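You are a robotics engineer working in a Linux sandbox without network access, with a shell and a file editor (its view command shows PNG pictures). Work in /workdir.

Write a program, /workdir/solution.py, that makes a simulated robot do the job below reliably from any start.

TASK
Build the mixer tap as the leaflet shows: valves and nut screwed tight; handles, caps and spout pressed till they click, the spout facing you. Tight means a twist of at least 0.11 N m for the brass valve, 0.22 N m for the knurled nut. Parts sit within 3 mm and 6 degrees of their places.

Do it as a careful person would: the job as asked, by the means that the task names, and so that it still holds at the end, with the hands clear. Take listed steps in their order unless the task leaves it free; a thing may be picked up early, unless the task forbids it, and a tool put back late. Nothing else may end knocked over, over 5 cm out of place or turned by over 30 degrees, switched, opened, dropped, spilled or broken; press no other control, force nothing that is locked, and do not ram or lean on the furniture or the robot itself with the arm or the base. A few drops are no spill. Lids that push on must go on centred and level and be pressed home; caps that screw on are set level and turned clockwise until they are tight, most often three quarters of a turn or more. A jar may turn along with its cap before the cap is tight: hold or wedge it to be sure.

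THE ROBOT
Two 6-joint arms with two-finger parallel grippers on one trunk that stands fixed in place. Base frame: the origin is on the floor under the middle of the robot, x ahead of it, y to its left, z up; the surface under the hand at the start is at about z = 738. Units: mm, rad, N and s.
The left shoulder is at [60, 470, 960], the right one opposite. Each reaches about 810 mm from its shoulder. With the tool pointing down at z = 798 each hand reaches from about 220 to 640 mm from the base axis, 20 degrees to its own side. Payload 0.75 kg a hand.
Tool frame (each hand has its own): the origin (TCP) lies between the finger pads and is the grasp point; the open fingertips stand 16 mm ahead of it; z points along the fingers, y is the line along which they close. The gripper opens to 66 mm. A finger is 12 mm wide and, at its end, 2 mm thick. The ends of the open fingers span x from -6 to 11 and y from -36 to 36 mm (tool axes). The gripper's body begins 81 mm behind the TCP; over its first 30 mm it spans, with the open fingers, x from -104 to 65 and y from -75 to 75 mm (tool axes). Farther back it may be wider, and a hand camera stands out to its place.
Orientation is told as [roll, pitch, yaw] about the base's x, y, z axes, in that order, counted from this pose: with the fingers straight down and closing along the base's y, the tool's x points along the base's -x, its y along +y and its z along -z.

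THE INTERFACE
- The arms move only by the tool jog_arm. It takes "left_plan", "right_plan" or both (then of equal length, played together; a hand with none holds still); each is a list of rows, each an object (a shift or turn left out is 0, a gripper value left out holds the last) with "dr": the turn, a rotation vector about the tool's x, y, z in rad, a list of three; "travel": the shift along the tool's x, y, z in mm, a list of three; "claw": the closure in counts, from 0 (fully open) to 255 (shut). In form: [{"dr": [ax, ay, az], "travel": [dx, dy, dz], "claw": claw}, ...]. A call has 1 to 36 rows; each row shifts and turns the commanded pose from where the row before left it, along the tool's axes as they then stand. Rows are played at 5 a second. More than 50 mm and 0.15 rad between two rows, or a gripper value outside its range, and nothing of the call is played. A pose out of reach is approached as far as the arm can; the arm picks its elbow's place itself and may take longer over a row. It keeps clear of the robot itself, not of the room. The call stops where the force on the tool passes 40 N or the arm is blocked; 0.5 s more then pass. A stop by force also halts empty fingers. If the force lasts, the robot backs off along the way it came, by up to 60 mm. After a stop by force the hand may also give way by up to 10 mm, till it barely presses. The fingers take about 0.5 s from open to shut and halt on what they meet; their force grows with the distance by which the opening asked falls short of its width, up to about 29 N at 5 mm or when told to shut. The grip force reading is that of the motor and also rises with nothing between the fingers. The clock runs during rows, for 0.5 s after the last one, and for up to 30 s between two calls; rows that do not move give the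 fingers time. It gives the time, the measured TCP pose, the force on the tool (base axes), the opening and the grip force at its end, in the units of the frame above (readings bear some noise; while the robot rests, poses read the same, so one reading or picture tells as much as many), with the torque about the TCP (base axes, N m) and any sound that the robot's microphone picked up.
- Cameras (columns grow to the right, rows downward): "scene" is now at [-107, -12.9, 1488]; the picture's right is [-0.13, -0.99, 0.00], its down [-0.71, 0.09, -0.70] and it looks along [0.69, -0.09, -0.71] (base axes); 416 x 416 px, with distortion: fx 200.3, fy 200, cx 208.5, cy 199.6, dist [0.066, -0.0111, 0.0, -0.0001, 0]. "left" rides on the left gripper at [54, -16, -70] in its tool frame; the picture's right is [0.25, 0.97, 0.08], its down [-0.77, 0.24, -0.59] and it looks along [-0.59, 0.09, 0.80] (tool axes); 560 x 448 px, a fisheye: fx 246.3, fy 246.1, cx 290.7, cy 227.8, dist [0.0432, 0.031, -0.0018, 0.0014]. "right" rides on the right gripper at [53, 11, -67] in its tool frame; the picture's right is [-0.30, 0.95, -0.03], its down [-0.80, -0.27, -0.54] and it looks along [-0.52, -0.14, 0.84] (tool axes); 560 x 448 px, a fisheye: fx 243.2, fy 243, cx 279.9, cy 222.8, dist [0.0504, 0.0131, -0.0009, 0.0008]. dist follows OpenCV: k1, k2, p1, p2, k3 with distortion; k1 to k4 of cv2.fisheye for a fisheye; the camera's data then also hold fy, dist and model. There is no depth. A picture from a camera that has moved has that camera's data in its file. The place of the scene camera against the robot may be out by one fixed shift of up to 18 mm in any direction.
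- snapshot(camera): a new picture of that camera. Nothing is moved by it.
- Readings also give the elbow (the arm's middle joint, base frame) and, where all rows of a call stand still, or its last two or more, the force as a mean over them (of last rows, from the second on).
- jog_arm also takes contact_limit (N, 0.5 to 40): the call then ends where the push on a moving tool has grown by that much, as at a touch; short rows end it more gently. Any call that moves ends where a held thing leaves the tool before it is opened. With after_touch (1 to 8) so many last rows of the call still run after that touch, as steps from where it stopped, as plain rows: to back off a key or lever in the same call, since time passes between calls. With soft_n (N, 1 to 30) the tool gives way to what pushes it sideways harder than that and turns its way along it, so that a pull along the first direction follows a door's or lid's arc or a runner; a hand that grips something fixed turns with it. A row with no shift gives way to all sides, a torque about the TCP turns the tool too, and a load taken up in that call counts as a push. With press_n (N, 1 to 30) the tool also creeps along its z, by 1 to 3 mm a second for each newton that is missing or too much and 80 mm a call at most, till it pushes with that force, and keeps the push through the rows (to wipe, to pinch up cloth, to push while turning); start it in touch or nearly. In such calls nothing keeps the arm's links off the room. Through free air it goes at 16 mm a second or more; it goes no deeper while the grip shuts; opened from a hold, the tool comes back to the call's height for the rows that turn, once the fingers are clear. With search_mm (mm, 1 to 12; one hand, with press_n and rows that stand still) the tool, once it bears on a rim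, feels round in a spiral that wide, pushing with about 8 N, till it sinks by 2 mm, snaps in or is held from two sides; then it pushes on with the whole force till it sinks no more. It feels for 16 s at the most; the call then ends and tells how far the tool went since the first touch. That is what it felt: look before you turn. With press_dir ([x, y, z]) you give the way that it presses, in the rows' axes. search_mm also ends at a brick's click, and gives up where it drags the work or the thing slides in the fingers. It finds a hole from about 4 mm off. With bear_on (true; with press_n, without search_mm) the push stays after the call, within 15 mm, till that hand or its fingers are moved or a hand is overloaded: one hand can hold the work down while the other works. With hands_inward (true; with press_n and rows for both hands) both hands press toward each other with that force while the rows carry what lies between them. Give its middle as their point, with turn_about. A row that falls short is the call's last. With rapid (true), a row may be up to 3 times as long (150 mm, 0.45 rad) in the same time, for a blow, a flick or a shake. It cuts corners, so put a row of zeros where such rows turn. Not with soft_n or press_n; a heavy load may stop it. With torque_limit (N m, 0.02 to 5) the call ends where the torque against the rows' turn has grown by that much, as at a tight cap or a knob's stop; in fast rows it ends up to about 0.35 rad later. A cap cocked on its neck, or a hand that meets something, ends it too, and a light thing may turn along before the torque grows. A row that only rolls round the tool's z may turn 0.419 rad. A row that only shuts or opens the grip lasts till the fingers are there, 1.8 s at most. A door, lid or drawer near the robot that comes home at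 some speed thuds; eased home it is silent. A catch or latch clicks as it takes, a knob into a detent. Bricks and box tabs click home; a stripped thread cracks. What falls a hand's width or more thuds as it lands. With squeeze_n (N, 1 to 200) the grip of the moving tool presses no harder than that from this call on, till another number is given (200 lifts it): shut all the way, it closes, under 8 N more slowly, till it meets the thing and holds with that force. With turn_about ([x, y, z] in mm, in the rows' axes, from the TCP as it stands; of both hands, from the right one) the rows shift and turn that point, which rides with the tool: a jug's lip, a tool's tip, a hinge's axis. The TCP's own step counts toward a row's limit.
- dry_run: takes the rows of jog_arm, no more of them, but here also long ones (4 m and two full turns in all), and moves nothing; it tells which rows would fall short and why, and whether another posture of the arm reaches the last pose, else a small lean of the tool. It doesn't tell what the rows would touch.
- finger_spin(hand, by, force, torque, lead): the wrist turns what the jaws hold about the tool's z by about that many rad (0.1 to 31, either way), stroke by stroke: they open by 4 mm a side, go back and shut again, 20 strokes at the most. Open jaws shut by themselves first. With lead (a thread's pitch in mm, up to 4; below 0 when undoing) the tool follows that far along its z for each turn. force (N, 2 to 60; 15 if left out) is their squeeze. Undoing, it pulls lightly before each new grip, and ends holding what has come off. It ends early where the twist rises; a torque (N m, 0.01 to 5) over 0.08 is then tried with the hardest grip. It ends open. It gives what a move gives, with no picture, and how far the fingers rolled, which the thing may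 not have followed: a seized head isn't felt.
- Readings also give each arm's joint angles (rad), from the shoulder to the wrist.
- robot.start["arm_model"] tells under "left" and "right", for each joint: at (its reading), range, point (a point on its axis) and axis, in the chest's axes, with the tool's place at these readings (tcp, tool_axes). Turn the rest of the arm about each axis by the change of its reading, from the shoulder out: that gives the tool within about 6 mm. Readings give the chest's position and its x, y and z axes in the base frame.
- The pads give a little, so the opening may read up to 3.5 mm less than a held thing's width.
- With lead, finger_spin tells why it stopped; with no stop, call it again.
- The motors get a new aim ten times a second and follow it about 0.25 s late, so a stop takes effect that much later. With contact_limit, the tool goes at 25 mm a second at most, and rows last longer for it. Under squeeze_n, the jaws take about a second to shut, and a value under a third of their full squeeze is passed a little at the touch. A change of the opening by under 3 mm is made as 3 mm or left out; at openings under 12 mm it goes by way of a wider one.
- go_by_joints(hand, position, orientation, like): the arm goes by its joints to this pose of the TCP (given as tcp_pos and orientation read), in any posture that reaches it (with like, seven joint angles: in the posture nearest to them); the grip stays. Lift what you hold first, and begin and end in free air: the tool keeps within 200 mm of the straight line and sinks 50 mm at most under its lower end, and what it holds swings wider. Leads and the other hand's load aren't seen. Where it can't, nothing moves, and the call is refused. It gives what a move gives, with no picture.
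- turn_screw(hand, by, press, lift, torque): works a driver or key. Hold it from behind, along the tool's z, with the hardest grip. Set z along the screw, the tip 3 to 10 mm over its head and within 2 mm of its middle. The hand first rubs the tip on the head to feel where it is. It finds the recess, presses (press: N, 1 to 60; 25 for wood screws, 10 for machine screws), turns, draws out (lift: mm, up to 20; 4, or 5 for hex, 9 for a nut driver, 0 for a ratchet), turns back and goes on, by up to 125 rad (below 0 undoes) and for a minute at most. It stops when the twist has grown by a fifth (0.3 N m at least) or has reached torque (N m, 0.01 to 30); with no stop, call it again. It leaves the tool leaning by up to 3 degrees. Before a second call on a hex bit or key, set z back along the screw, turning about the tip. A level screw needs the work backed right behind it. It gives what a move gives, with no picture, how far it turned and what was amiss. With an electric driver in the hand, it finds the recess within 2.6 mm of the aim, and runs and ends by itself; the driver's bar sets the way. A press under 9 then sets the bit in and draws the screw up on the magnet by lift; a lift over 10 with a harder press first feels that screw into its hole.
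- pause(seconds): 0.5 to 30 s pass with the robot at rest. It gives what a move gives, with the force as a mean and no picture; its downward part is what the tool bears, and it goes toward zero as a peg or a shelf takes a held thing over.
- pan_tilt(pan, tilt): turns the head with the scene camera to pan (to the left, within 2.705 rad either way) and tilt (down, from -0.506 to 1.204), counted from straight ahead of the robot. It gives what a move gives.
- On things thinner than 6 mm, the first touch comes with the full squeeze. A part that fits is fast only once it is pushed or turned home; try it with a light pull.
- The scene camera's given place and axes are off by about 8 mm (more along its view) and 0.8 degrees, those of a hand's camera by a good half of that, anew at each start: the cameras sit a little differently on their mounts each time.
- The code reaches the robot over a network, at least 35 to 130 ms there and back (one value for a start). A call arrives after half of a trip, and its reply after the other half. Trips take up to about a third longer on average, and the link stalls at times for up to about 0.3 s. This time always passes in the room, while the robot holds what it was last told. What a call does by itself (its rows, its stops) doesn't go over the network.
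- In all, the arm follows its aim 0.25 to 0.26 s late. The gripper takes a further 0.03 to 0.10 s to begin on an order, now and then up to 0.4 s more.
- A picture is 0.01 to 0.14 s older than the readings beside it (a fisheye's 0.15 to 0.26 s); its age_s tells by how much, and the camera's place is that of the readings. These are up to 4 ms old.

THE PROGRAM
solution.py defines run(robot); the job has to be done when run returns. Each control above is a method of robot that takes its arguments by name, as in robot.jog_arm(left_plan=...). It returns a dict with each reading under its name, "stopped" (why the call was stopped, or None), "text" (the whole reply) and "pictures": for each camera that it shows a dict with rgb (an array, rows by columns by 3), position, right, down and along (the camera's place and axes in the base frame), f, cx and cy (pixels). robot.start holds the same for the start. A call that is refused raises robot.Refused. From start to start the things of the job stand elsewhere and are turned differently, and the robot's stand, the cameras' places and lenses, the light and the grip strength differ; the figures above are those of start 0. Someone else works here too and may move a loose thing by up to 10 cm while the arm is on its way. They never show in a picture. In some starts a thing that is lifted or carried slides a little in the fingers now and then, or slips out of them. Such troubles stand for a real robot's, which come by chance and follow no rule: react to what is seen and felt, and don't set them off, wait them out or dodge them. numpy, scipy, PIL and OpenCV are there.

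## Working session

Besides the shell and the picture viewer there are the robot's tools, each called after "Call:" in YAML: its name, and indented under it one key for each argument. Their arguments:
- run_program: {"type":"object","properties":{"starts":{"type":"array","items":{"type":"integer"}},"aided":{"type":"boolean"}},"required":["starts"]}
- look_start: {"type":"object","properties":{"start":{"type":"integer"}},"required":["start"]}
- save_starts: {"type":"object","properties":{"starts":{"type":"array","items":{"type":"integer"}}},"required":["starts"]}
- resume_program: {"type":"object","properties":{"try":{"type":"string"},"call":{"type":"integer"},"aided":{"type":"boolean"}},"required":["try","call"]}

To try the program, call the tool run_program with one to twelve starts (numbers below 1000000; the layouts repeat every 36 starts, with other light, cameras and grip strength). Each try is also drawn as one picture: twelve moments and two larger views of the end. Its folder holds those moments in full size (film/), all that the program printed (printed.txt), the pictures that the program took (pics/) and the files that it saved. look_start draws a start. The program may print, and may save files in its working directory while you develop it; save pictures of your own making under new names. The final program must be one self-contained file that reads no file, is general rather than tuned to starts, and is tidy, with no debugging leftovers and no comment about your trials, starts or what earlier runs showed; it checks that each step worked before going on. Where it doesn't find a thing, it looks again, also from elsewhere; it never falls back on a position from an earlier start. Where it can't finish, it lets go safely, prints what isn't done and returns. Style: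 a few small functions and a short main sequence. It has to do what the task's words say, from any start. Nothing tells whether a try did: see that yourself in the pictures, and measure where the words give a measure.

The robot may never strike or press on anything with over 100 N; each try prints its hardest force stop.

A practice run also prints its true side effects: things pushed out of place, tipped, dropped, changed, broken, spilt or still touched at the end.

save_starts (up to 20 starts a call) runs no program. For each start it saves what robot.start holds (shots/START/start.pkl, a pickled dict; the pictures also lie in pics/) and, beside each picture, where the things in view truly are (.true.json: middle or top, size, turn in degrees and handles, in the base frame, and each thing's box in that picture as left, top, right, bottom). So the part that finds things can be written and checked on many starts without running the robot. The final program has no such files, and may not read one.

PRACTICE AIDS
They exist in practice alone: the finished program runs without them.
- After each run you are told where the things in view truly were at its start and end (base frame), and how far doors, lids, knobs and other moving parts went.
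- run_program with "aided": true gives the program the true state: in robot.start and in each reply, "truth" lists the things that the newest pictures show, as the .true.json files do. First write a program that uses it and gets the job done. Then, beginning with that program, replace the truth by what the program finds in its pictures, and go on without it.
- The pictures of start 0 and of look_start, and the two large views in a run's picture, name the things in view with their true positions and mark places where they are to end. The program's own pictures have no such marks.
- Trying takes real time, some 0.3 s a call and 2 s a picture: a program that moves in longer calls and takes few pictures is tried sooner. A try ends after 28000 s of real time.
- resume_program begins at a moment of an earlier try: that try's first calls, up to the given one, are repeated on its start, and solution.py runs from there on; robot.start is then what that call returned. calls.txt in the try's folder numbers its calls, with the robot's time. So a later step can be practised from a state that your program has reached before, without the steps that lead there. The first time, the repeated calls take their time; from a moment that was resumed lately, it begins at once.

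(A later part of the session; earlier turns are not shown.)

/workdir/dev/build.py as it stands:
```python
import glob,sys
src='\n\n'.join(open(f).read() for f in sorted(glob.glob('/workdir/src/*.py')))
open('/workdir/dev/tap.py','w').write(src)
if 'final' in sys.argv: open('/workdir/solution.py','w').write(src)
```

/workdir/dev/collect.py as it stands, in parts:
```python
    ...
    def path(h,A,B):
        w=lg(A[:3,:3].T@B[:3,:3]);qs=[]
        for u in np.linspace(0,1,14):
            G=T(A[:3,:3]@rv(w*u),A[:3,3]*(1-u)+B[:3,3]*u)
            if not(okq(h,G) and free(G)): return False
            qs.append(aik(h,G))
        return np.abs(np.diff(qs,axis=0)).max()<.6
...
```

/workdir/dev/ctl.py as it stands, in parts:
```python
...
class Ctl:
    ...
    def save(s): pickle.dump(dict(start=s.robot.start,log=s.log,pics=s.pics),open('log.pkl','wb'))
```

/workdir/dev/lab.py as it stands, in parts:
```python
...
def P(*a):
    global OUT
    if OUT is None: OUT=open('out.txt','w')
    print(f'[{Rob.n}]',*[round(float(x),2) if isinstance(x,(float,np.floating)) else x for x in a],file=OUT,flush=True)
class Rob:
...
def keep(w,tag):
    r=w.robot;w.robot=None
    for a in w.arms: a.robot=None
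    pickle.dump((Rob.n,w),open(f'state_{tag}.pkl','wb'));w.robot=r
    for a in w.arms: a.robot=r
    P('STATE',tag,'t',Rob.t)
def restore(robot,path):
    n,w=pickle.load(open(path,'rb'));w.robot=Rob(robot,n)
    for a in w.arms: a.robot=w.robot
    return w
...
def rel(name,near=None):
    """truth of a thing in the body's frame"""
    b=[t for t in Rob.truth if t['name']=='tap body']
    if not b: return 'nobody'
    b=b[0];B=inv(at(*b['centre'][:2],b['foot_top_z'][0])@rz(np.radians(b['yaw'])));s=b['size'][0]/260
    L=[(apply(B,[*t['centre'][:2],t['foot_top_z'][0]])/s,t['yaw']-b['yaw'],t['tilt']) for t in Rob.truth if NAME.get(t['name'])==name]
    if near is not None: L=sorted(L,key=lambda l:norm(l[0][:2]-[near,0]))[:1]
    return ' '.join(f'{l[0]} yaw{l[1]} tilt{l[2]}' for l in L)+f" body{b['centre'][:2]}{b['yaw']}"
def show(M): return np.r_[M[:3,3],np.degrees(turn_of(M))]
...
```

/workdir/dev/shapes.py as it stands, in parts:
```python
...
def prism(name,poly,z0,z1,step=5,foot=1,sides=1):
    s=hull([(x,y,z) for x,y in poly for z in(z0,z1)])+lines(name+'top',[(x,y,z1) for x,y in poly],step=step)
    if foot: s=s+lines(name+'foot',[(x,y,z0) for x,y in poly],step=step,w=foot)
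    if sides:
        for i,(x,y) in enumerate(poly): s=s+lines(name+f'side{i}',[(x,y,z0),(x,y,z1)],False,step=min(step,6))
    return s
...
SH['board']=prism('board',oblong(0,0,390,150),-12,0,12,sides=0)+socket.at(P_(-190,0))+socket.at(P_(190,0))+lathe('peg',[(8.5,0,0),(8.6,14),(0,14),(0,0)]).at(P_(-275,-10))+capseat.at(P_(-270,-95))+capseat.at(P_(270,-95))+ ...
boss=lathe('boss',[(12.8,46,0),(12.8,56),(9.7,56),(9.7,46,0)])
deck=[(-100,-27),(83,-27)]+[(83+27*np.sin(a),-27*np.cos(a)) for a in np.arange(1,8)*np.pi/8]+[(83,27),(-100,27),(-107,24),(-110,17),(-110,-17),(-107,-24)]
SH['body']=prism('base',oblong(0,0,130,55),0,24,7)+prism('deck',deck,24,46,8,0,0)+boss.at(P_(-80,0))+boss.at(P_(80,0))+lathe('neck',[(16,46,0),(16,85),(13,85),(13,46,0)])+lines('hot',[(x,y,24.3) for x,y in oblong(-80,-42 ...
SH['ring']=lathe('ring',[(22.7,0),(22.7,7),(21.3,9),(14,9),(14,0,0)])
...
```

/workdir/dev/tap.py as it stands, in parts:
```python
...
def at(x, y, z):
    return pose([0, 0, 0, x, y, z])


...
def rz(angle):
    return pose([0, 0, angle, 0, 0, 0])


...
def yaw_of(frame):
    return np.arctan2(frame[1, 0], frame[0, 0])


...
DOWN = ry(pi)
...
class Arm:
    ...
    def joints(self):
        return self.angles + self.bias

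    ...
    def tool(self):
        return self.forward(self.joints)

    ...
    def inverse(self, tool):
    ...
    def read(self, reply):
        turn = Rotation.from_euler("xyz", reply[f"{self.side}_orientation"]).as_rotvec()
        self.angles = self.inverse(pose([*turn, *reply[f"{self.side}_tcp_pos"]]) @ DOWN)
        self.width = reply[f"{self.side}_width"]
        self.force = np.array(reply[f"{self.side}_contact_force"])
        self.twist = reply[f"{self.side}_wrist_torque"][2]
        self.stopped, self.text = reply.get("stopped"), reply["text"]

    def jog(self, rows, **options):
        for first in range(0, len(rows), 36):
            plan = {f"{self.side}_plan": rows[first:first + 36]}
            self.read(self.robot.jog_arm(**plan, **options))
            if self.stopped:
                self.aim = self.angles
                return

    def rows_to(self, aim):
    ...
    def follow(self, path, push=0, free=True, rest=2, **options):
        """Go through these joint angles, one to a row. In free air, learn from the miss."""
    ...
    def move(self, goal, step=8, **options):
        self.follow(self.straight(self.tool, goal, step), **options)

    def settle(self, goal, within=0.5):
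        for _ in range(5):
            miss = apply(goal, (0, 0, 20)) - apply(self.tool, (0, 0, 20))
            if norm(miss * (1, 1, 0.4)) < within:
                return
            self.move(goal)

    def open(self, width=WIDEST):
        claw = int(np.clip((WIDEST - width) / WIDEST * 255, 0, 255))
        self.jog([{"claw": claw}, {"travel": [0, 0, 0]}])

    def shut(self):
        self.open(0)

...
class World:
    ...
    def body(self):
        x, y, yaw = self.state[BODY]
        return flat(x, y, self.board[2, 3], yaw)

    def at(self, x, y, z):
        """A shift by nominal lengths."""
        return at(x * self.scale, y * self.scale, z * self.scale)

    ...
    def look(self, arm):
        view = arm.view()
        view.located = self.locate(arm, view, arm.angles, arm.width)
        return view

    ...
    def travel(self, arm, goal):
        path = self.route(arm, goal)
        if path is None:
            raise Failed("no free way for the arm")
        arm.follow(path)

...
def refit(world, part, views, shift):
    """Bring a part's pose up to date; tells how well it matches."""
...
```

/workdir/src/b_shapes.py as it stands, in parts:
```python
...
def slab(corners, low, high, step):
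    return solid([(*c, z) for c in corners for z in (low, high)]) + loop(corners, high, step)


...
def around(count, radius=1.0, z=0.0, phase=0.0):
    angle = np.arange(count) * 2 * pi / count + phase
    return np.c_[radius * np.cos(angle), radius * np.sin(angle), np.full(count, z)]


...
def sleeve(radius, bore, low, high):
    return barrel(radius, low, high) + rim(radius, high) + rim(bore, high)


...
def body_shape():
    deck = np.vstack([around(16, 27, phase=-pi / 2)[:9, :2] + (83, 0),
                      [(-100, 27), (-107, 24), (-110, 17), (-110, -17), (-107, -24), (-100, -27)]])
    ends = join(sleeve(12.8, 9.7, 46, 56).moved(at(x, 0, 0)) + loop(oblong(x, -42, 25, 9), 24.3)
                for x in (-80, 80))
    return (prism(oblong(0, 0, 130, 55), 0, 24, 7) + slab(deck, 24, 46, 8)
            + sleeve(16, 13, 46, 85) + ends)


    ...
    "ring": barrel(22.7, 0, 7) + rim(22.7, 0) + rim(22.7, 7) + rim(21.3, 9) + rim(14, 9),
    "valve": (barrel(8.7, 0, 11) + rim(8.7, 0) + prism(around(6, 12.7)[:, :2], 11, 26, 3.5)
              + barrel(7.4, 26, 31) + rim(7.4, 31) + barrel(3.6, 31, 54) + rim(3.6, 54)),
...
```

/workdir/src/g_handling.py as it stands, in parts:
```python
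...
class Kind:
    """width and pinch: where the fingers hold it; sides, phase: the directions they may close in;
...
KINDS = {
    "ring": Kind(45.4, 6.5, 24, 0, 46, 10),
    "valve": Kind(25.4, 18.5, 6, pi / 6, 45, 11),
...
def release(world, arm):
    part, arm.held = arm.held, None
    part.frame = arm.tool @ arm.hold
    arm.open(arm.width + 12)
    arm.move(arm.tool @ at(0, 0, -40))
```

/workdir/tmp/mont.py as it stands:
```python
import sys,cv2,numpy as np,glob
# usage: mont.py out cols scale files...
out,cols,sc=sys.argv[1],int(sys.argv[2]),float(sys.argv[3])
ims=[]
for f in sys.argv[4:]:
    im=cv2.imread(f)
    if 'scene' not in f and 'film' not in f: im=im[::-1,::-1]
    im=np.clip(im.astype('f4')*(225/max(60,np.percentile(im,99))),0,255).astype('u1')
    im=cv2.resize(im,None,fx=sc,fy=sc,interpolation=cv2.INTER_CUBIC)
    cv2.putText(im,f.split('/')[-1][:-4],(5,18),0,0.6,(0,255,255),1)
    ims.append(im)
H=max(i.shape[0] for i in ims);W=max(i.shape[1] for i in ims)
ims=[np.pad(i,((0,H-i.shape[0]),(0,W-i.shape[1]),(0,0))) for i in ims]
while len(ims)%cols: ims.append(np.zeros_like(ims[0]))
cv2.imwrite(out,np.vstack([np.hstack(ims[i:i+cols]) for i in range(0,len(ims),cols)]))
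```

View /workdir/tmp/m2.png

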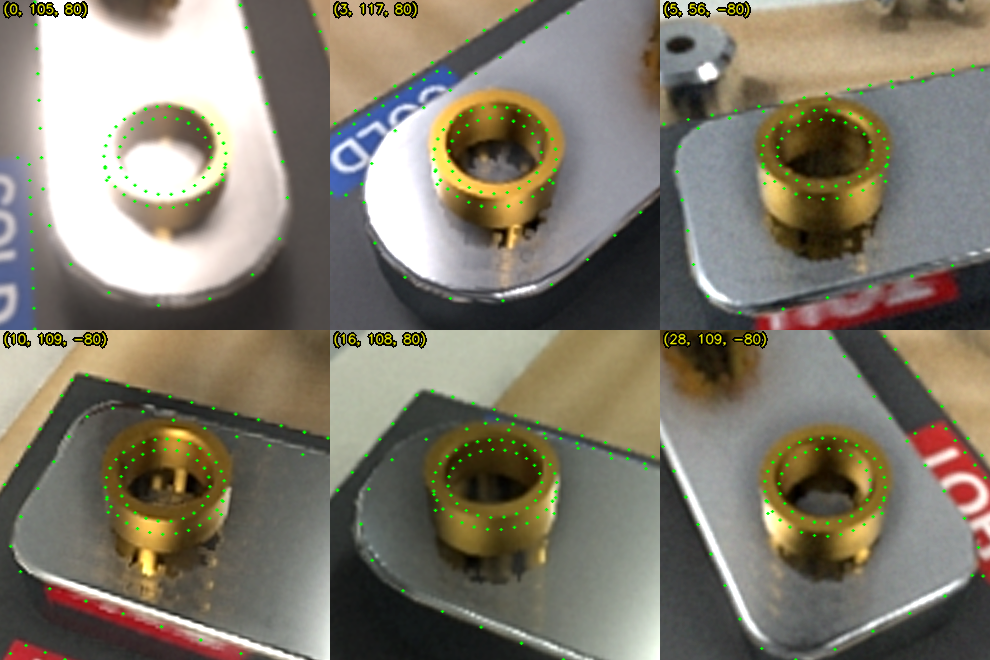

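View /workdir/tmp/m.png

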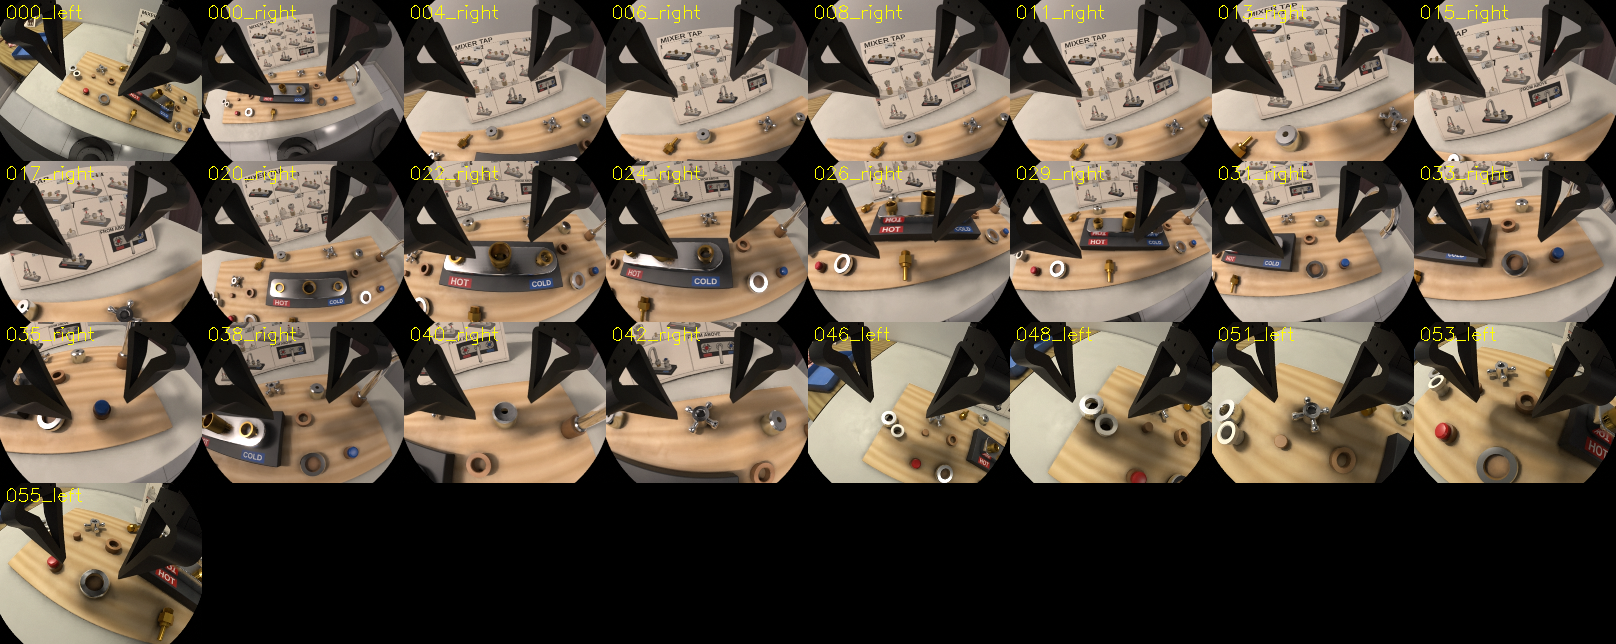

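```bash
cd /workdir && python - <<'E'
import re
s=open('dev/shapes.py').read()
s=s.replace("[(12.8,46,0),(12.8,56),(9.7,56),(9.7,46,0)]","[(13,50,0),(13,61),(9.7,61),(9.7,50,0)]").replace("prism('deck',deck,24,46,8,0,0)","prism('deck',deck,24,49,8,0,0)").replace("[(16,46,0),(16,85),(13,85),(13,46,0)]","[(16,50,0),(16,85),(13,85),(13,50,0)]")
open('dev/shapes.py','w').write(s)
E
export OMP_NUM_THREADS=1 OPENBLAS_NUM_THREADS=1; python tmp/w3.py | cut -c1-900 | grep -E '^(base|deck|boss|neck|hot|cold|bush|nut|cover|ring|hub|cap|stem|thread|hex|[0-9])'; python - <<'E'
import cv2,numpy as np
o=[]
for n,(x0,x1,y0,y1) in (('013',(170,450,0,270)),('015',(190,470,0,270))):
    im=cv2.imread(f'/workdir/runs/005_start0/pics/{n}_right.png')[::-1,::-1][y0:y1,x0:x1];o.append(cv2.resize(np.clip(im*1.35,0,255).astype('u1'),None,fx=3,fy=3,interpolation=cv2.INTER_CUBIC))
cv2.imwrite('/workdir/tmp/m.png',np.hstack(o))
E
```

```text
3 102 102 0.6804989918260067 0.6281344902880913
5 90 90 0.7114680180661177 0.5814678602597593
16 89 93 0.6817633419720601 0.6133956267028036
0 92 93 0.6874433073070704 0.6344569085770162
10 97 97 0.7199215559329807 0.5807144606018901
28 95 96 0.6846499889159069 0.5756308218050143
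capseat 0s s0.70 +0.1 | 1c s0.57 +0.2 +0.0
boss 0s s0.78 +0.2 | 1c s0.73 +0.4 +0.1 -0.0 +0.0 | 2c s0.76 +0.2 -0.1 -0.1 -0.0
basetop 0l s0.77 -0.2 +0.0 | 1l s0.79 -0.2 +0.7 | 2l s0.81 -0.2 +0.5 | 3l s0.82 -0.1 +0.1
basefoot 0l s0.76 -0.2 -0.1 | 1l s0.74 -0.1 +0.4 | 2l s0.78 -0.1 +0.2 | 3l s0.77 -0.1 +0.5
decktop 0l s0.77 -0.2 -0.4 | 1l s0.76 -0.1 -0.3 | 2l s0.74 +0.0 -0.2 | 3l s0.76 -0.0 -0.3 | 4l s0.78 +0.0 -0.3 | 5l s0.77 -0.0 -0.2 | 6l s0.79 +0.1 +0.1 | 7l s0.78 +0.1 -0.1 | 8l s0.79 -0.0 -0.3 | 9l s0.78 -0.2 -0.4 | 10l s0.65 -0.5 -0.6 | 11l s0.68 -0.5 -0.3 | 12l s0.76 -0.3 -0.4 | 13l s0.68 -0.5 -0.5 | 14l s0.65 -0.6 -0.6
neck 0s s0.81 +0.3 | 1c s0.64 -0.2 -0.4 | 2c s0.67 +0.3 -0.5
hot 0l s0.80 +0.3 +0.4 | 1l s0.81 +0.0 +0.9 | 2l s0.80 +0.2 -0.1 | 3l s0.78 +0.3 +0.8
cold 0l s0.76 +0.4 +0.6 | 1l s0.78 +0.2 +0.9 | 2l s0.81 +0.1 +0.3 | 3l s0.77 +0.1 +0.8
ring 0c s0.73 -0.1 -0.6 | 0s s0.65 -0.2 | 1c s0.74 -0.1 -0.3 | 2c s0.76 +0.2 +0.1 | 3c s0.82 -0.1 +0.1
bush 0c s0.68 -0.1 +0.3 | 0s s0.70 +0.0 | 2c s0.61 -0.1 +0.0 | 2s s0.71 -0.0 | 3c s0.77 +0.1 +0.2 | 4c s0.81 +0.0 -0.6 | 5c s0.81 +0.1 -0.2
nut 0c s0.47 -0.2 -0.2 | 0s s0.53 +0.0 | 2c s0.76 -0.1 -0.0 | 3c s0.78 +0.1 -0.1 | 6c s0.60 +0.3 +0.1
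cover 0c s0.43 +0.0 -0.5 | 0s s0.52 -0.1 | 1c s0.72 -0.3 +0.1 | 2c s0.68 -0.2 +0.1 | 3c s0.82 +0.1 -0.1 | 6c s0.59 +0.4 -0.9
cap 2c s0.80 -0.1 -0.1 | 2s s0.83 -0.1 | 3c s0.80 +0.1 -0.1
hub 0c s0.35 -0.3 -0.4 | 0s s0.53 -0.2 | 1c s0.67 +0.1 +0.1 | 2c s0.69 +0.0 -0.1
thread 0c s0.70 -0.4 +0.3 | 0s s0.78 -0.0
hextop 0l s0.52 +0.2 -0.5 | 1l s0.54 -0.0 -0.3 | 2l s0.53 +0.1 -0.5 | 3l s0.55 +0.2 -0.6 | 4l s0.44 +0.1 -0.6 | 5l s0.57 +0.3 -0.6
hexfoot 0l s0.62 +0.2 +0.0 | 1l s0.63 -0.1 -0.0 | 2l s0.65 +0.1 +0.0 | 3l s0.60 +0.2 +0.2 | 5l s0.61 -0.0 +0.0
stem 0s s0.70 +0.4 | 1c s0.66 -0.2 -0.1 | 2s s0.78 +0.1 | 3c s0.65 -0.3 -0.1
```

View /workdir/tmp/m.png

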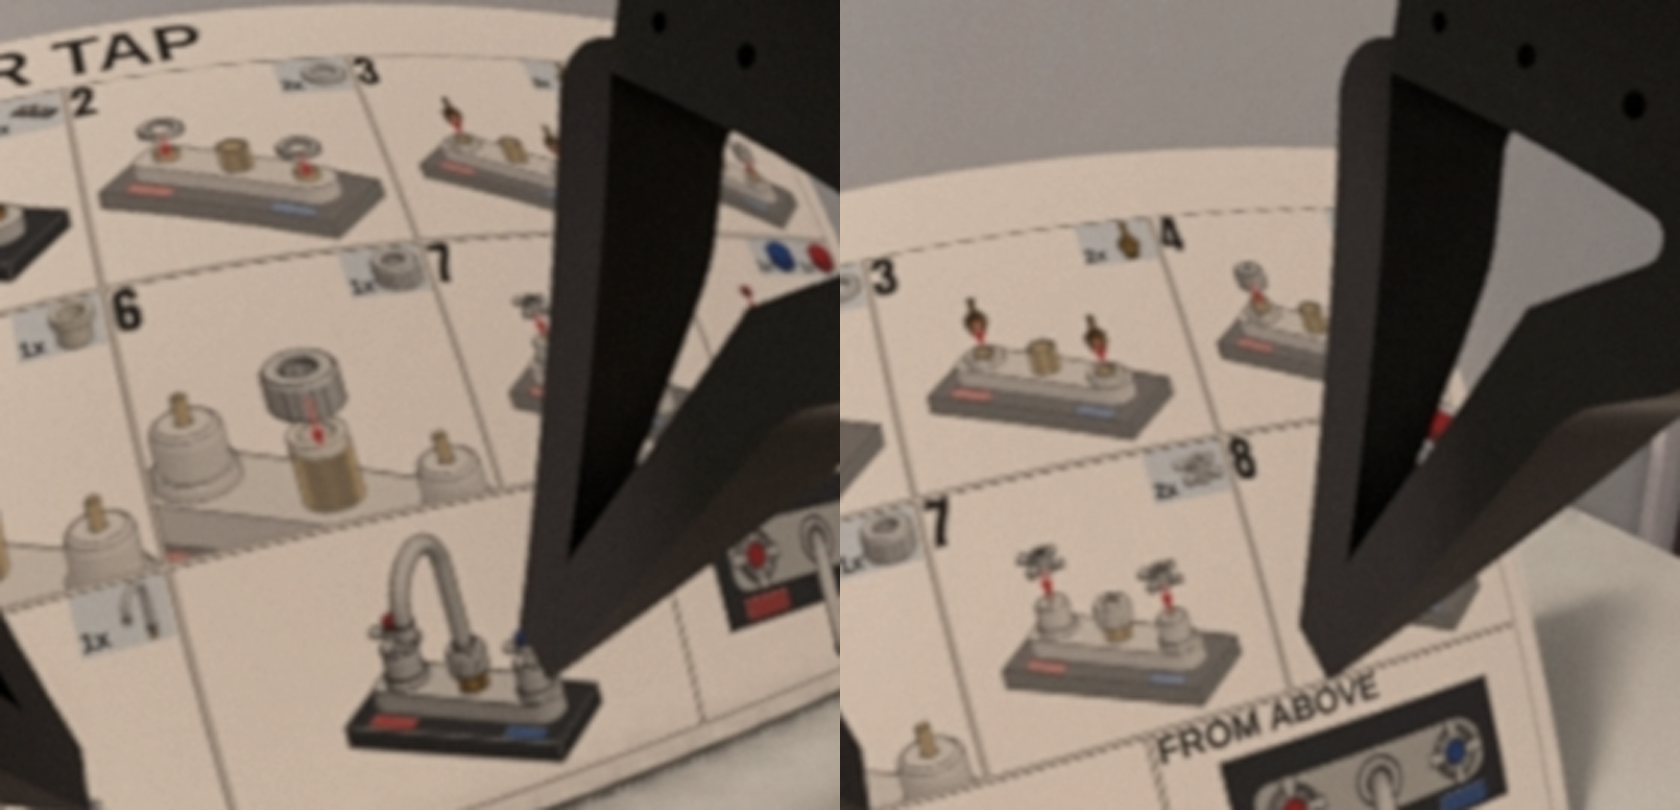

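```bash
cd /workdir && python - <<'E'
s=open('src/b_shapes.py').read()
s=s.replace("sleeve(12.8, 9.7, 46, 56)","sleeve(13.3, 9.9, 50, 61)").replace("25, 9), 24.3)","25, 9), 24.8)").replace("130, 55), 0, 24, 7) + slab(deck, 24, 46, 8)","129.8, 54.8), 0.2, 24.3, 7) + slab(deck, 24, 48.7, 8)").replace("sleeve(16, 13, 46, 85)","sleeve(16, 13.2, 50, 84.6)").replace("[:, :2], 11, 26, 3.5)","[:, :2], 11, 25.5, 3.5)").replace("around(6, 12.7)","around(6, 12.9)")
open('src/b_shapes.py','w').write(s)
s=open('src/g_handling.py').read()
a=s.index('    "ring": Kind');b=s.index('}\nPINCH')
s=s[:a]+'''    "ring": Kind(45.4, 6.5, 24, 0, 50, 11),
    "valve": Kind(25.4, 18.5, 6, pi / 6, 57, 4),
    "cover": Kind(37, 17, 24, 0, 59, 45),
    "bush": Kind(32, 26, 24, 0, 65, 20),
    "nut": Kind(42.6, 13, 24, 0, 78, 15),
    "handle": Kind(24, 20, 4, pi / 4, 89, 15),
    "cap": Kind(20.6, 11, 24, 0, 110, 4.5),
    "spout": Kind(19, 115, 2, pi / 2, 70.5, 25),
'''+s[b:]
open('src/g_handling.py','w').write(s)
E
python dev/build.py; grep STATE runs/009_start26/out.txt; cat > solution.py <<'E'
import sys;sys.path.insert(0,'/workdir/dev')
from lab import *
def run(robot):
    w=restore(robot,'/workdir/runs/009_start26/state_bush0in.pkl');arm=[a for a in w.arms if a.held][0];part=arm.held
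    err=lambda:show(inv(w.body)@arm.tool@arm.hold)/w.scale
    for f in (10,15,20,25,30):
        arm.follow([arm.inverse(at(0,0,-1)@arm.tool)]*3,push=f,free=False);P('push',f,err(),arm.force,rel('bush'))
    arm.follow([arm.joints],free=False);release(w,arm);w.look(arm);P('released',rel('bush'));part.seat=inv(w.body)@part.frame
    part=[p for p in w.parts if p.kind=='valve' and p.seat is not None][0];part.seat[2,3]=57*w.scale;part.frame=w.body@part.seat
    arm.open();G=w.body@w.at(-80,0,57+19)@rz(-yaw_of(w.body)-.8)@DOWN@at(0,0,-11);P(arm.inverse(G))
    w.travel(arm,G@at(0,0,-50));P(refit(w,part,[w.look(arm)],3),show(inv(w.body)@part.frame),rel('valve',-80))
    G=max((part.frame@w.at(0,0,19)@rz(i*pi/3)@DOWN@at(0,0,-11) for i in range(6)),key=lambda M:M[:3,0]@G[:3,0])
    arm.move(G@at(0,0,-30));w.look(arm);arm.settle(G@at(0,0,-25));arm.open(34);arm.move(G@at(0,0,-2),5);arm.settle(G);P(show(inv(G)@arm.tool));keep(w,'spin')
    for k in range(8):
        r=w.robot.finger_spin(hand=arm.side,by=4,force=20,torque=.2,lead=1.5);arm.read(r);P(r['t'],show(inv(G)@arm.tool),arm.width,arm.twist,arm.force,rel('valve',-80))
        if r['stopped']: break
    w.look(arm)
E
```

```text
[43] STATE survey t 66.4
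[67] STATE ring-80in t 99.6
[71] STATE ring-80 t 104.3
[102] STATE ring80in t 148.6
[106] STATE ring80 t 153.1
[140] STATE valve-80in t 203.2
[144] STATE valve-80 t 207.7
[174] STATE bush0in t 252.2
[178] STATE bush0 t 256.7
[206] STATE nut0in t 295.8
[210] STATE nut0 t 301.4
```

Call:
resume_program:
  try: "009_start26"
  call: 174
  aided: true

```text
start 26: the program ran to its end; ended at 359 s after 29 calls; force stops 3, the hardest at 50 N; side effects: tap valve1 is still touched; picture: runs/010_start26/film.png
truly, at the start (base frame, mm): tap body middle [446.0, -45.0, 799.0], turned -98.0 degrees; trim ring middle [355.0, 148.0, 771.0], turned -86.0 degrees; valve cover middle [553.0, 230.0, 773.0], turned -158.0 degrees; trim ring middle [333.0, -216.0, 771.0], turned -93.0 degrees; valve cover middle [542.0, -32.0, 773.0], turned 112.0 degrees; nylon bush middle [488.0, 317.0, 773.0], turned 109.0 degrees; brass valve middle [478.0, 113.0, 770.0], turned -77.0 degrees; cross handle middle [413.0, 363.0, 760.0], turned 61.0 degrees; red cap middle [355.0, 217.0, 773.0], turned -93.0 degrees; brass valve middle [319.0, -51.0, 770.0], turned 173.0 degrees; cross handle middle [458.0, -284.0, 771.0], turned 70.0 degrees; blue cap middle [329.0, -292.0, 773.0], turned -93.0 degrees; knurled nut middle [508.0, 176.0, 771.0], turned -41.0 degrees; curved spout middle [386.0, -366.0, 848.0], turned -93.0 degrees; tap parts board middle [432.0, -42.0, 768.0], turned -93.0 degrees
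truly, at the end (base frame, mm): tap body middle [445.0, -44.0, 799.0], turned -98.0 degrees; trim ring middle [455.0, 32.0, 812.0], turned -124.0 degrees; valve cover middle [553.0, 230.0, 773.0], turned -158.0 degrees; trim ring middle [435.0, -118.0, 812.0], turned -98.0 degrees; valve cover middle [542.0, -31.0, 773.0], turned 112.0 degrees; nylon bush middle [445.0, -44.0, 840.0], turned 127.0 degrees; brass valve middle [478.0, 113.0, 770.0], turned -77.0 degrees; cross handle middle [413.0, 363.0, 760.0], turned 61.0 degrees; red cap middle [355.0, 218.0, 773.0], turned -93.0 degrees; brass valve middle [455.0, 31.0, 839.0], turned 172.0 degrees; cross handle middle [458.0, -284.0, 771.0], turned 70.0 degrees; blue cap middle [329.0, -291.0, 773.0], turned -93.0 degrees; knurled nut middle [508.0, 176.0, 771.0], turned -41.0 degrees; curved spout middle [386.0, -374.0, 847.0], turned -84.0 degrees; tap parts board middle [432.0, -41.0, 768.0], turned -93.0 degrees; tap leaflet middle [735.0, -67.0, 881.0], turned -102.0 degrees
```

```bash
cd /workdir && cut -c1-330 runs/010_start26/out.txt; d=runs/010_start26/pics; python tmp/mont.py tmp/m.png 3 1 $(ls $d/*left.png | tail -3)
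```

```text
[175] push 10 [   1.2    1.3   73.3    0.7    0.7 -142.9] [ 1.7 -3.8 13.8] [ 0.   0.  75.3] yaw224.0 tilt7 body[446.0, -45.0]-98.0
[176] push 15 [  -0.2   -0.1   68.     0.5    0.6 -142.9] [ 4.8 -6.  23.5] [ 0.   0.  71.1] yaw224.0 tilt3 body[446.0, -45.0]-98.0
[177] push 20 [  -0.2    0.2   67.9    0.6    0.6 -142.7] [ 5.5 -6.5 38.3] [ 0.   0.  71.1] yaw224.0 tilt3 body[446.0, -45.0]-98.0
[178]    >> jog_arm stopped in row 2 (left hand): the force on the tool passed its limit at 45 N (the readings are from after the stop); the commanded pose is now the measured one
[178] push 25 [   0.1    0.1   67.8    0.9    0.5 -142.8] [-1.6  3.7  5.3] [ 0.   0.  71.1] yaw224.0 tilt3 body[446.0, -45.0]-98.0
[179]    >> jog_arm stopped in row 5 (left hand): the force on the tool passed its limit at 43 N (the readings are from after the stop); the commanded pose is now the measured one
[179] push 30 [   0.1    0.    67.9    1.9    0.9 -142.2] [-0.3 -0.2  6.4] [ 0.   0.  71.1] yaw224.0 tilt2 body[446.0, -45.0]-98.0
[183] released [ 0.   0.  72.2] yaw224.0 tilt2 body[446.0, -45.0]-98.0
[184] [-0.8  1.2  0.3  0.   1.6 -0. ]
[186] 0.49 [ -75.     1.2   53.8   -0.     0.3 -148.3] [-80.4   0.5  59.4] yaw209.0 tilt0 body[446.0, -45.0]-98.0
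[200] [-0.4 -1.1 -0.2  0.2 -0.1  0.1]
[200] STATE spin t 291.4
[201]    >> finger_spin fingers rolled: 3.997 / strokes: 4
[201] 322.3 [ 2.2 -0.5  3.2 -1.  -0.2 84.3] 51.8 0.0 [-0.1 -0.4 -0.7] [-80.3  -0.6  58.4] yaw8.0 tilt0 body[446.0, -45.0]-98.0
[202]    >> finger_spin fingers rolled: 1.536 / strokes: 4 / stopped: the arm has no room for the strokes
[202] 358.5 [  1.8  -2.1   4.2  -0.8   0.6 153. ] 22.8 0.05 [-8.2  8.  -2.2] [-80.3  -0.6  58.4] yaw270.0 tilt0 body[445.0, -44.0]-98.0
```

View /workdir/tmp/m.png

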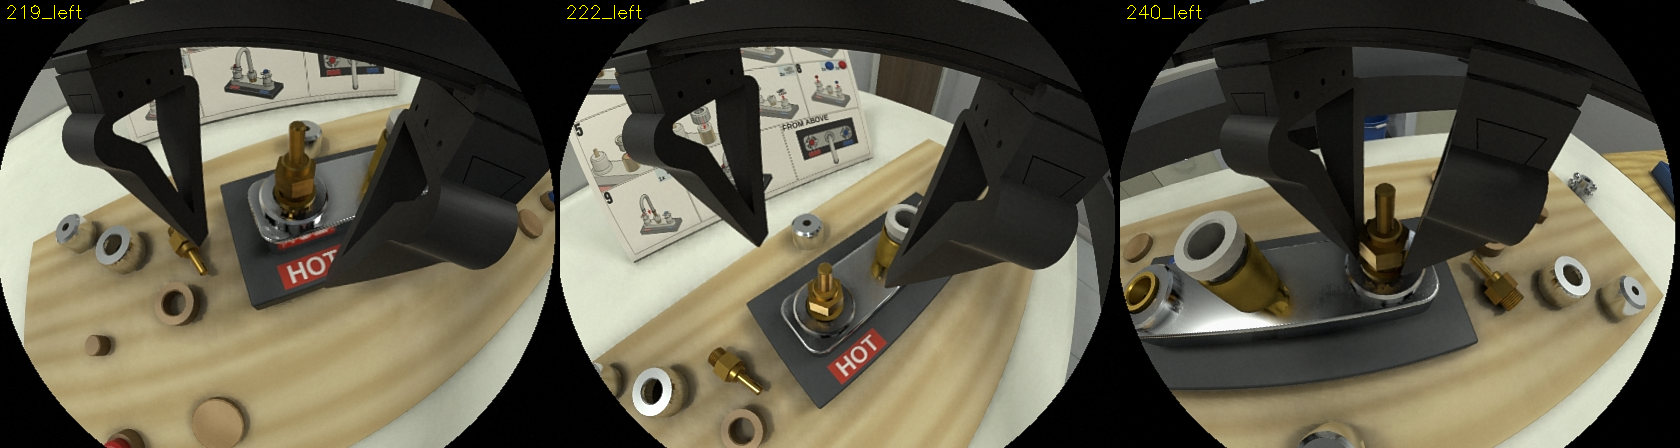

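```bash
cd /workdir && cat > solution.py <<'E'
import sys;sys.path.insert(0,'/workdir/dev')
from lab import *
def run(robot):
    w=restore(robot,'/workdir/runs/009_start25/state_valve-80.pkl');arm=w.arms[0]
    part=[p for p in w.parts if p.kind=='valve' and p.seat is not None][0];part.seat[2,3]=57*w.scale;part.frame=w.body@part.seat
    arm.open();G=w.body@w.at(-80,0,57+19)@rz(-yaw_of(w.body)-.8)@DOWN@at(0,0,-11)
    w.travel(arm,G@at(0,0,-50));w.look(arm);P(refit(w,part,[w.look(arm)],2),show(inv(w.body)@part.frame),rel('valve',-80));z=57;yaw=yaw_of(inv(w.body)@part.frame)
    for k in range(7):
        goal=lambda a:w.body@w.at(-80,0,z+19)@rz(a)@DOWN@at(0,0,-11)
        a=min((yaw+i*pi/3 for i in range(6)),key=lambda a:abs(arm.inverse(goal(a))[5]+2.35))
        w.travel(arm,goal(a)@at(0,0,-22));w.look(arm);G=goal(a);arm.settle(G@at(0,0,-20),1);arm.open(32);arm.move(G@at(0,0,-2),5);arm.settle(G);P('at',show(inv(G)@arm.tool),arm.joints,arm.twist);keep(w,f'spin{k}')
        arm.shut();q=arm.joints;q5=q[5]
        for j in range(4):
            arm.follow([q+np.r_[0,0,0,0,0,.14*(9*j+i+1)] for i in range(9)],push=3,free=False,torque_limit=.08);P('turn',show(inv(G)@arm.tool),arm.width,arm.twist,arm.force,rel('valve',-80))
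            if arm.stopped: break
        if arm.stopped:
            keep(w,'tight')
            for j in range(24):
                arm.jog([{'dr':[0,0,.05]}]);P('more',round(arm.joints[5],3),arm.width,arm.twist,arm.force,rel('valve',-80))
            w.look(arm);return
        yaw=a-(arm.joints[5]-q5);z+=(arm.tool-G)[2,3];arm.follow([arm.joints],free=False);arm.open();arm.move(arm.tool@at(0,0,-22))
E
```

```text
(no output)
```

Call:
resume_program:
  try: "009_start25"
  call: 137
  aided: true

```text
start 25: the program ran to its end; ended at 409 s after 123 calls; force stops 0; side effects: tap valve0 is still touched; picture: runs/011_start25/film.png
truly, at the start (base frame, mm): tap body middle [393.0, -7.0, 786.0], turned -83.0 degrees; trim ring middle [349.0, 163.0, 756.0], turned 130.0 degrees; valve cover middle [535.0, 326.0, 757.0], turned -127.0 degrees; trim ring middle [320.0, -210.0, 756.0], turned -93.0 degrees; valve cover middle [476.0, -188.0, 757.0], turned 169.0 degrees; nylon bush middle [476.0, 394.0, 746.0], turned 31.0 degrees; brass valve middle [300.0, 162.0, 754.0], turned 160.0 degrees; cross handle middle [482.0, 226.0, 756.0], turned 163.0 degrees; red cap middle [348.0, 245.0, 758.0], turned -93.0 degrees; brass valve middle [555.0, -196.0, 755.0], turned -78.0 degrees; cross handle middle [540.0, -289.0, 756.0], turned -142.0 degrees; blue cap middle [316.0, -289.0, 758.0], turned -93.0 degrees; knurled nut middle [508.0, 32.0, 756.0], turned -36.0 degrees; curved spout middle [375.0, -367.0, 837.0], turned -93.0 degrees; tap parts board middle [426.0, -27.0, 753.0], turned -93.0 degrees; tap leaflet middle [758.0, -88.0, 864.0], turned -107.0 degrees
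truly, at the end (base frame, mm): tap body middle [391.0, -5.0, 786.0], turned -82.0 degrees; trim ring middle [381.0, 73.0, 799.0], turned 129.0 degrees; valve cover middle [535.0, 326.0, 757.0], turned -127.0 degrees; trim ring middle [403.0, -84.0, 799.0], turned -82.0 degrees; valve cover middle [476.0, -188.0, 757.0], turned 169.0 degrees; nylon bush middle [476.0, 394.0, 746.0], turned 31.0 degrees; brass valve middle [380.0, 73.0, 822.0], turned 129.0 degrees; cross handle middle [482.0, 226.0, 756.0], turned 163.0 degrees; red cap middle [348.0, 246.0, 758.0], turned -93.0 degrees; brass valve middle [555.0, -196.0, 754.0], turned -78.0 degrees; cross handle middle [540.0, -289.0, 756.0], turned -142.0 degrees; blue cap middle [316.0, -289.0, 758.0], turned -93.0 degrees; knurled nut middle [508.0, 33.0, 756.0], turned -36.0 degrees; curved spout middle [375.0, -367.0, 837.0], turned -93.0 degrees; tap parts board middle [426.0, -27.0, 753.0], turned -93.0 degrees; tap leaflet middle [758.0, -88.0, 864.0], turned -107.0 degrees
```

```bash
cd /workdir && cut -c1-250 runs/011_start25/out.txt
```

```text
[141] 0.44 [-80.    0.1  56.8   0.1   0.1  31.1] [-80.2  -0.3  57.4] yaw27.0 tilt0 body[393.0, -7.0]-83.0
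[152] at [-0.  -0.7 -0.2  0.2  0.  -0. ] [-0.9  0.7  1.3  0.   1.1 -2.1] -0.02
[152] STATE spin0 t 224.8
[154] turn [ 0.2 -0.4  0.2  0.2 -0.  72. ] 21.0 0.08 [-2.9  3.9  1.6] [-80.2  -0.3  57.4] yaw-42.0 tilt0 body[393.0, -7.0]-83.0
[155] turn [  0.5  -0.4   0.5   0.3  -0.2 144.5] 21.0 0.04 [ 1.1 -1.1  0.2] [-80.2  -0.3  57.4] yaw246.0 tilt0 body[393.0, -7.0]-83.0
[156] turn [   0.6   -0.3    0.8    0.1    0.3 -143.3] 21.0 0.03 [ 3.  -3.  -2.4] [-80.2  -0.3  56.4] yaw174.0 tilt0 body[393.0, -7.0]-83.0
[157] turn [  0.6  -0.    1.   -0.1   0.2 -71.1] 20.7 0.07 [ 4.  -5.8 -7.2] [-80.2  -0.3  56.4] yaw102.0 tilt0 body[393.0, -7.0]-83.0
[173] at [-0.9  0.1  0.3 -0.1 -0.1 -0.1] [-0.9  0.7  1.3 -0.   1.1 -2.3] -0.03
[173] STATE spin1 t 265.6
[175] turn [-0.1 -1.4  0.3  0.4 -0.2 72.1] 20.7 0.02 [ 4.1 -5.4 -1.5] [-80.4   0.1  56.4] yaw29.0 tilt0 body[393.0, -7.0]-82.0
[176] turn [  1.9  -0.4   0.8   0.7  -0.1 144.3] 20.7 0.01 [ 4.1 -6.7 -0.2] [-80.4   0.1  55.4] yaw-43.0 tilt0 body[393.0, -7.0]-82.0
[177] turn [   1.5    1.5    1.    -0.5    0.2 -143.6] 20.7 0.04 [  6.1 -11.2  -0.4] [-79.2   1.   55.4] yaw245.0 tilt0 body[392.0, -6.0]-82.0
[178] turn [ -0.4   2.1   1.5  -0.1  -0.5 -71.5] 20.7 0.06 [-6.6  5.7  4.6] [-79.2   1.   55.4] yaw173.0 tilt0 body[392.0, -6.0]-82.0
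[196] at [-0.5  0.5  0.6 -0.1 -0.1  0.1] [-0.9  0.7  1.3  0.   1.1 -2.5] 0.01
[196] STATE spin2 t 312.6
[198] turn [ 0.1 -0.7  0.8  0.2 -0.1 72. ] 20.7 0.08 [ 5.6 -8.1 -0.3] [-80.2   1.1  54.4] yaw101.0 tilt0 body[392.0, -6.0]-82.0
[199] turn [  0.6   1.    1.    0.3  -0.1 144.4] 20.7 0.07 [ 3.3 -7.3 -6.6] [-80.4   0.1  54.4] yaw29.0 tilt0 body[392.0, -6.0]-82.0
[200] turn [   0.7    1.6    1.6   -0.1   -0.2 -143.4] 20.7 0.02 [-0.7 -2.1  0.2] [-79.4  -0.   54.4] yaw-43.0 tilt0 body[392.0, -5.0]-82.0
[201] turn [ -0.5   2.3   1.8   0.   -0.3 -71.3] 20.7 0.1 [ 3.2 -7.1 -0.3] [-79.4  -0.   53.4] yaw245.0 tilt0 body[392.0, -5.0]-82.0
[212] at [-0.3  0.3  0.3 -0.  -0.   0.1] [-0.9  0.7  1.3 -0.   1.1 -2.7] 0.01
[212] STATE spin3 t 346.7
[214] turn [ 0.1  0.1  0.6  0.1 -0.  72.1] 20.7 0.03 [-0.2 -0.6  0.4] [-79.4  -0.   53.4] yaw173.0 tilt0 body[392.0, -5.0]-82.0
[215] turn [  0.5  -0.    1.    0.2  -0.1 144.2] 20.7 -0.02 [ 1.3 -1.5 -0.5] [-79.4  -0.   52.4] yaw101.0 tilt0 body[392.0, -5.0]-82.0
[216] turn [   0.4    0.7    1.2   -0.2   -0.2 -143.3] 20.7 0.05 [ 3.7 -6.7  0.6] [-79.4  -0.   52.4] yaw29.0 tilt0 body[392.0, -5.0]-82.0
[217] turn [ -0.1   0.9   1.6   0.    0.  -71.2] 20.7 0.06 [  6.8 -10.2  -0.2] [-79.4  -0.   52.4] yaw-43.0 tilt0 body[392.0, -5.0]-82.0
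[232] at [ 0.3  0.4 -0.3 -0.4 -0.1 -0.2] [-0.9  0.7  1.3  0.   1.1 -1.9] -0.03
[232] STATE spin4 t 384.8
[234] turn [ 0.6 -0.5  0.3 -0.2 -0.  72.4] 20.7 0.01 [-0.4 -2.3  2.4] [-80.4   0.1  51.4] yaw244.0 tilt0 body[391.0, -5.0]-82.0
[235]    >> jog_arm stopped in row 5 (left hand): the torque grew by the amount asked; the commanded pose is now the measured one
[235] turn [  0.9  -0.5   0.3  -0.1   0.2 101.6] 20.7 -0.21 [ 1.6 -2.7 -3.3] [-80.4   0.1  51.4] yaw216.0 tilt0 body[391.0, -5.0]-82.0
[235] STATE tight t 390.4
[236] more -0.06 20.7 0.17 [ 0.4 -0.3 -3.5] [-80.4   0.1  51.4] yaw215.0 tilt0 body[391.0, -5.0]-82.0
[237] more -0.01 20.7 0.21 [-2.5  2.5 -5.3] [-80.4   0.1  51.4] yaw212.0 tilt0 body[391.0, -5.0]-82.0
[238] more 0.02 20.7 0.43 [ 0.6 -1.9 -2.3] [-80.4   0.1  51.4] yaw211.0 tilt0 body[391.0, -5.0]-82.0
[239] more 0.06 21.0 0.59 [ 2.  -3.8 -0.9] [-80.4   0.1  51.4] yaw211.0 tilt0 body[391.0, -5.0]-82.0
[240] more 0.11 21.3 0.62 [ 0.5 -1.3  0.1] [-80.4   0.1  51.4] yaw211.0 tilt0 body[391.0, -5.0]-82.0
[241] more 0.15 21.9 0.63 [-1.5  2.7  2.4] [-80.4   0.1  51.4] yaw211.0 tilt0 body[391.0, -5.0]-82.0
[242] more 0.21 22.5 0.58 [-1.3  3.4  2. ] [-80.4   0.1  51.4] yaw211.0 tilt0 body[391.0, -5.0]-82.0
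[243] more 0.26 22.8 0.59 [-1.5  2.1  2.1] [-80.4   0.1  51.4] yaw211.0 tilt0 body[391.0, -5.0]-82.0
[244] more 0.31 23.1 0.55 [-2.7  4.8  3. ] [-80.4   0.1  51.4] yaw211.0 tilt0 body[391.0, -5.0]-82.0
[245] more 0.37 23.1 0.52 [-3.4  4.   1.6] [-80.4   0.1  51.4] yaw211.0 tilt0 body[391.0, -5.0]-82.0
[246] more 0.42 23.4 0.47 [-4.   6.5  0.5] [-80.4   0.1  51.4] yaw211.0 tilt0 body[391.0, -5.0]-82.0
[247] more 0.46 23.4 0.46 [-1.   2.7  7.1] [-79.4  -0.   51.4] yaw211.0 tilt0 body[391.0, -5.0]-82.0
[248] more 0.54 23.4 0.24 [-2.7  6.7  9.9] [-79.4  -0.   51.4] yaw211.0 tilt0 body[391.0, -5.0]-82.0
[249] more 0.59 22.8 0.1 [-4.5 10.   6.5] [-79.4  -0.   51.4] yaw211.0 tilt0 body[391.0, -5.0]-82.0
[250] more 0.64 22.5 0.24 [-5.1 10.   6.2] [-79.4  -0.   51.4] yaw211.0 tilt0 body[391.0, -5.0]-82.0
[251] more 0.7 21.9 0.0 [-5.9 10.3  7.5] [-79.4  -0.   51.4] yaw211.0 tilt0 body[391.0, -5.0]-82.0
[252] more 0.74 21.6 0.12 [-2.6  7.6  8.5] [-79.4  -0.   51.4] yaw211.0 tilt0 body[391.0, -5.0]-82.0
[253] more 0.8 21.0 0.13 [-4.3  9.7  6. ] [-79.4  -0.   51.4] yaw211.0 tilt0 body[391.0, -5.0]-82.0
[254] more 0.84 20.7 0.15 [-3.7  9.4  8.7] [-79.4  -0.   51.4] yaw211.0 tilt0 body[391.0, -5.0]-82.0
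[255] more 0.89 20.4 0.15 [-4.   8.7  7.2] [-79.4  -0.   51.4] yaw211.0 tilt0 body[391.0, -5.0]-82.0
[256] more 0.93 20.4 0.25 [-1.   6.8  9.8] [-79.4  -0.   51.4] yaw211.0 tilt0 body[391.0, -5.0]-82.0
[257] more 0.98 20.4 0.33 [-5.6 11.7  6.9] [-79.4  -0.   51.4] yaw211.0 tilt0 body[391.0, -5.0]-82.0
[258] more 1.02 20.4 0.4 [-3.7  9.8  4.9] [-79.4  -0.   51.4] yaw211.0 tilt0 body[391.0, -5.0]-82.0
[259] more 1.08 19.8 0.29 [-2.   6.6  5.8] [-79.4  -0.   51.4] yaw211.0 tilt0 body[391.0, -5.0]-82.0
```

```bash
cd /workdir
cat > solution.py <<'E'
import sys;sys.path.insert(0,'/workdir/dev')
from lab import *
def run(robot):
    w=restore(robot,'/workdir/runs/009_start25/state_survey.pkl');arm=w.arms[0]
    G=w.body@w.at(0,0,30)@rz(0)@DOWN@at(-2,0,-16);P(arm.inverse(G))
    w.travel(arm,G@at(0,0,-70));L=[]
    for j in (0,4,3,2):
        for d in [1]*16+[-1]*12:
            a=arm.aim.copy();a[j]+=d*(.0006 if j==0 else .0012);arm.jog(arm.rows_to(a)+[{'travel':[0,0,0]}]);L.append(np.r_[j,arm.aim,arm.angles,np.array(Rob.last['left_joint angles'])[[0,1,3,4,5,6]]*[-1,1,1,-1,1,-1],arm.tool[:3,3]])
    np.save('L.npy',L)
    w.look(arm);G=w.body@w.at(0,0,30)@rz(0)@DOWN@at(-2,0,-16);arm.move(G@at(0,0,-25));arm.settle(G@at(0,0,-25),1);arm.move(G);arm.shut();P(arm.width,rel('body'))
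    for a in (.2,.4,.6,.8):
        arm.move(G@rz(a),20,free=False);P(a,show(inv(G)@arm.tool),arm.width,arm.twist,arm.force,rel('body'))
    G=G@rz(.8)
    for d in (20,40,60):
        arm.move(at(d,0,0)@G,5,free=False);P(d,show(inv(G)@arm.tool),arm.width,arm.twist,arm.force,rel('body'))
    arm.follow([arm.joints],free=False);arm.open();arm.move(arm.tool@at(0,0,-70));w.look(arm);P(rel('body'))
E
```

```text
(no output)
```

Call:
resume_program:
  try: "009_start25"
  call: 43
  aided: true

```text
start 25: the program ran to its end; ended at 211 s after 130 calls; force stops 1, the hardest at 40 N; side effects: none; picture: runs/012_start25/film.png
truly, at the start (base frame, mm): tap body middle [393.0, -7.0, 786.0], turned -83.0 degrees; trim ring middle [349.0, 163.0, 756.0], turned 130.0 degrees; valve cover middle [535.0, 326.0, 757.0], turned -127.0 degrees; trim ring middle [320.0, -210.0, 756.0], turned -93.0 degrees; valve cover middle [476.0, -188.0, 757.0], turned 169.0 degrees; nylon bush middle [476.0, 394.0, 746.0], turned 31.0 degrees; brass valve middle [300.0, 162.0, 754.0], turned 160.0 degrees; cross handle middle [482.0, 226.0, 756.0], turned 163.0 degrees; red cap middle [348.0, 245.0, 758.0], turned -93.0 degrees; brass valve middle [555.0, -196.0, 755.0], turned -78.0 degrees; cross handle middle [540.0, -289.0, 756.0], turned -142.0 degrees; blue cap middle [316.0, -289.0, 758.0], turned -93.0 degrees; knurled nut middle [508.0, 32.0, 756.0], turned -36.0 degrees; curved spout middle [375.0, -367.0, 837.0], turned -93.0 degrees; tap parts board middle [426.0, -27.0, 753.0], turned -93.0 degrees; tap leaflet middle [758.0, -88.0, 864.0], turned -107.0 degrees
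truly, at the end (base frame, mm): tap body middle [443.0, -1.0, 786.0], turned -126.0 degrees; trim ring middle [361.0, 162.0, 756.0], turned 129.0 degrees; trim ring middle [328.0, -210.0, 756.0], turned -94.0 degrees; valve cover middle [484.0, -190.0, 757.0], turned 168.0 degrees; brass valve middle [313.0, 162.0, 754.0], turned 159.0 degrees; cross handle middle [496.0, 224.0, 756.0], turned 162.0 degrees; brass valve middle [563.0, -200.0, 754.0], turned -79.0 degrees; cross handle middle [547.0, -293.0, 756.0], turned -143.0 degrees; blue cap middle [322.0, -289.0, 758.0], turned -94.0 degrees; knurled nut middle [548.0, 12.0, 756.0], turned -25.0 degrees; curved spout middle [380.0, -368.0, 837.0], turned -94.0 degrees; tap parts board middle [438.0, -29.0, 753.0], turned -94.0 degrees; tap leaflet middle [758.0, -88.0, 864.0], turned -107.0 degrees
```

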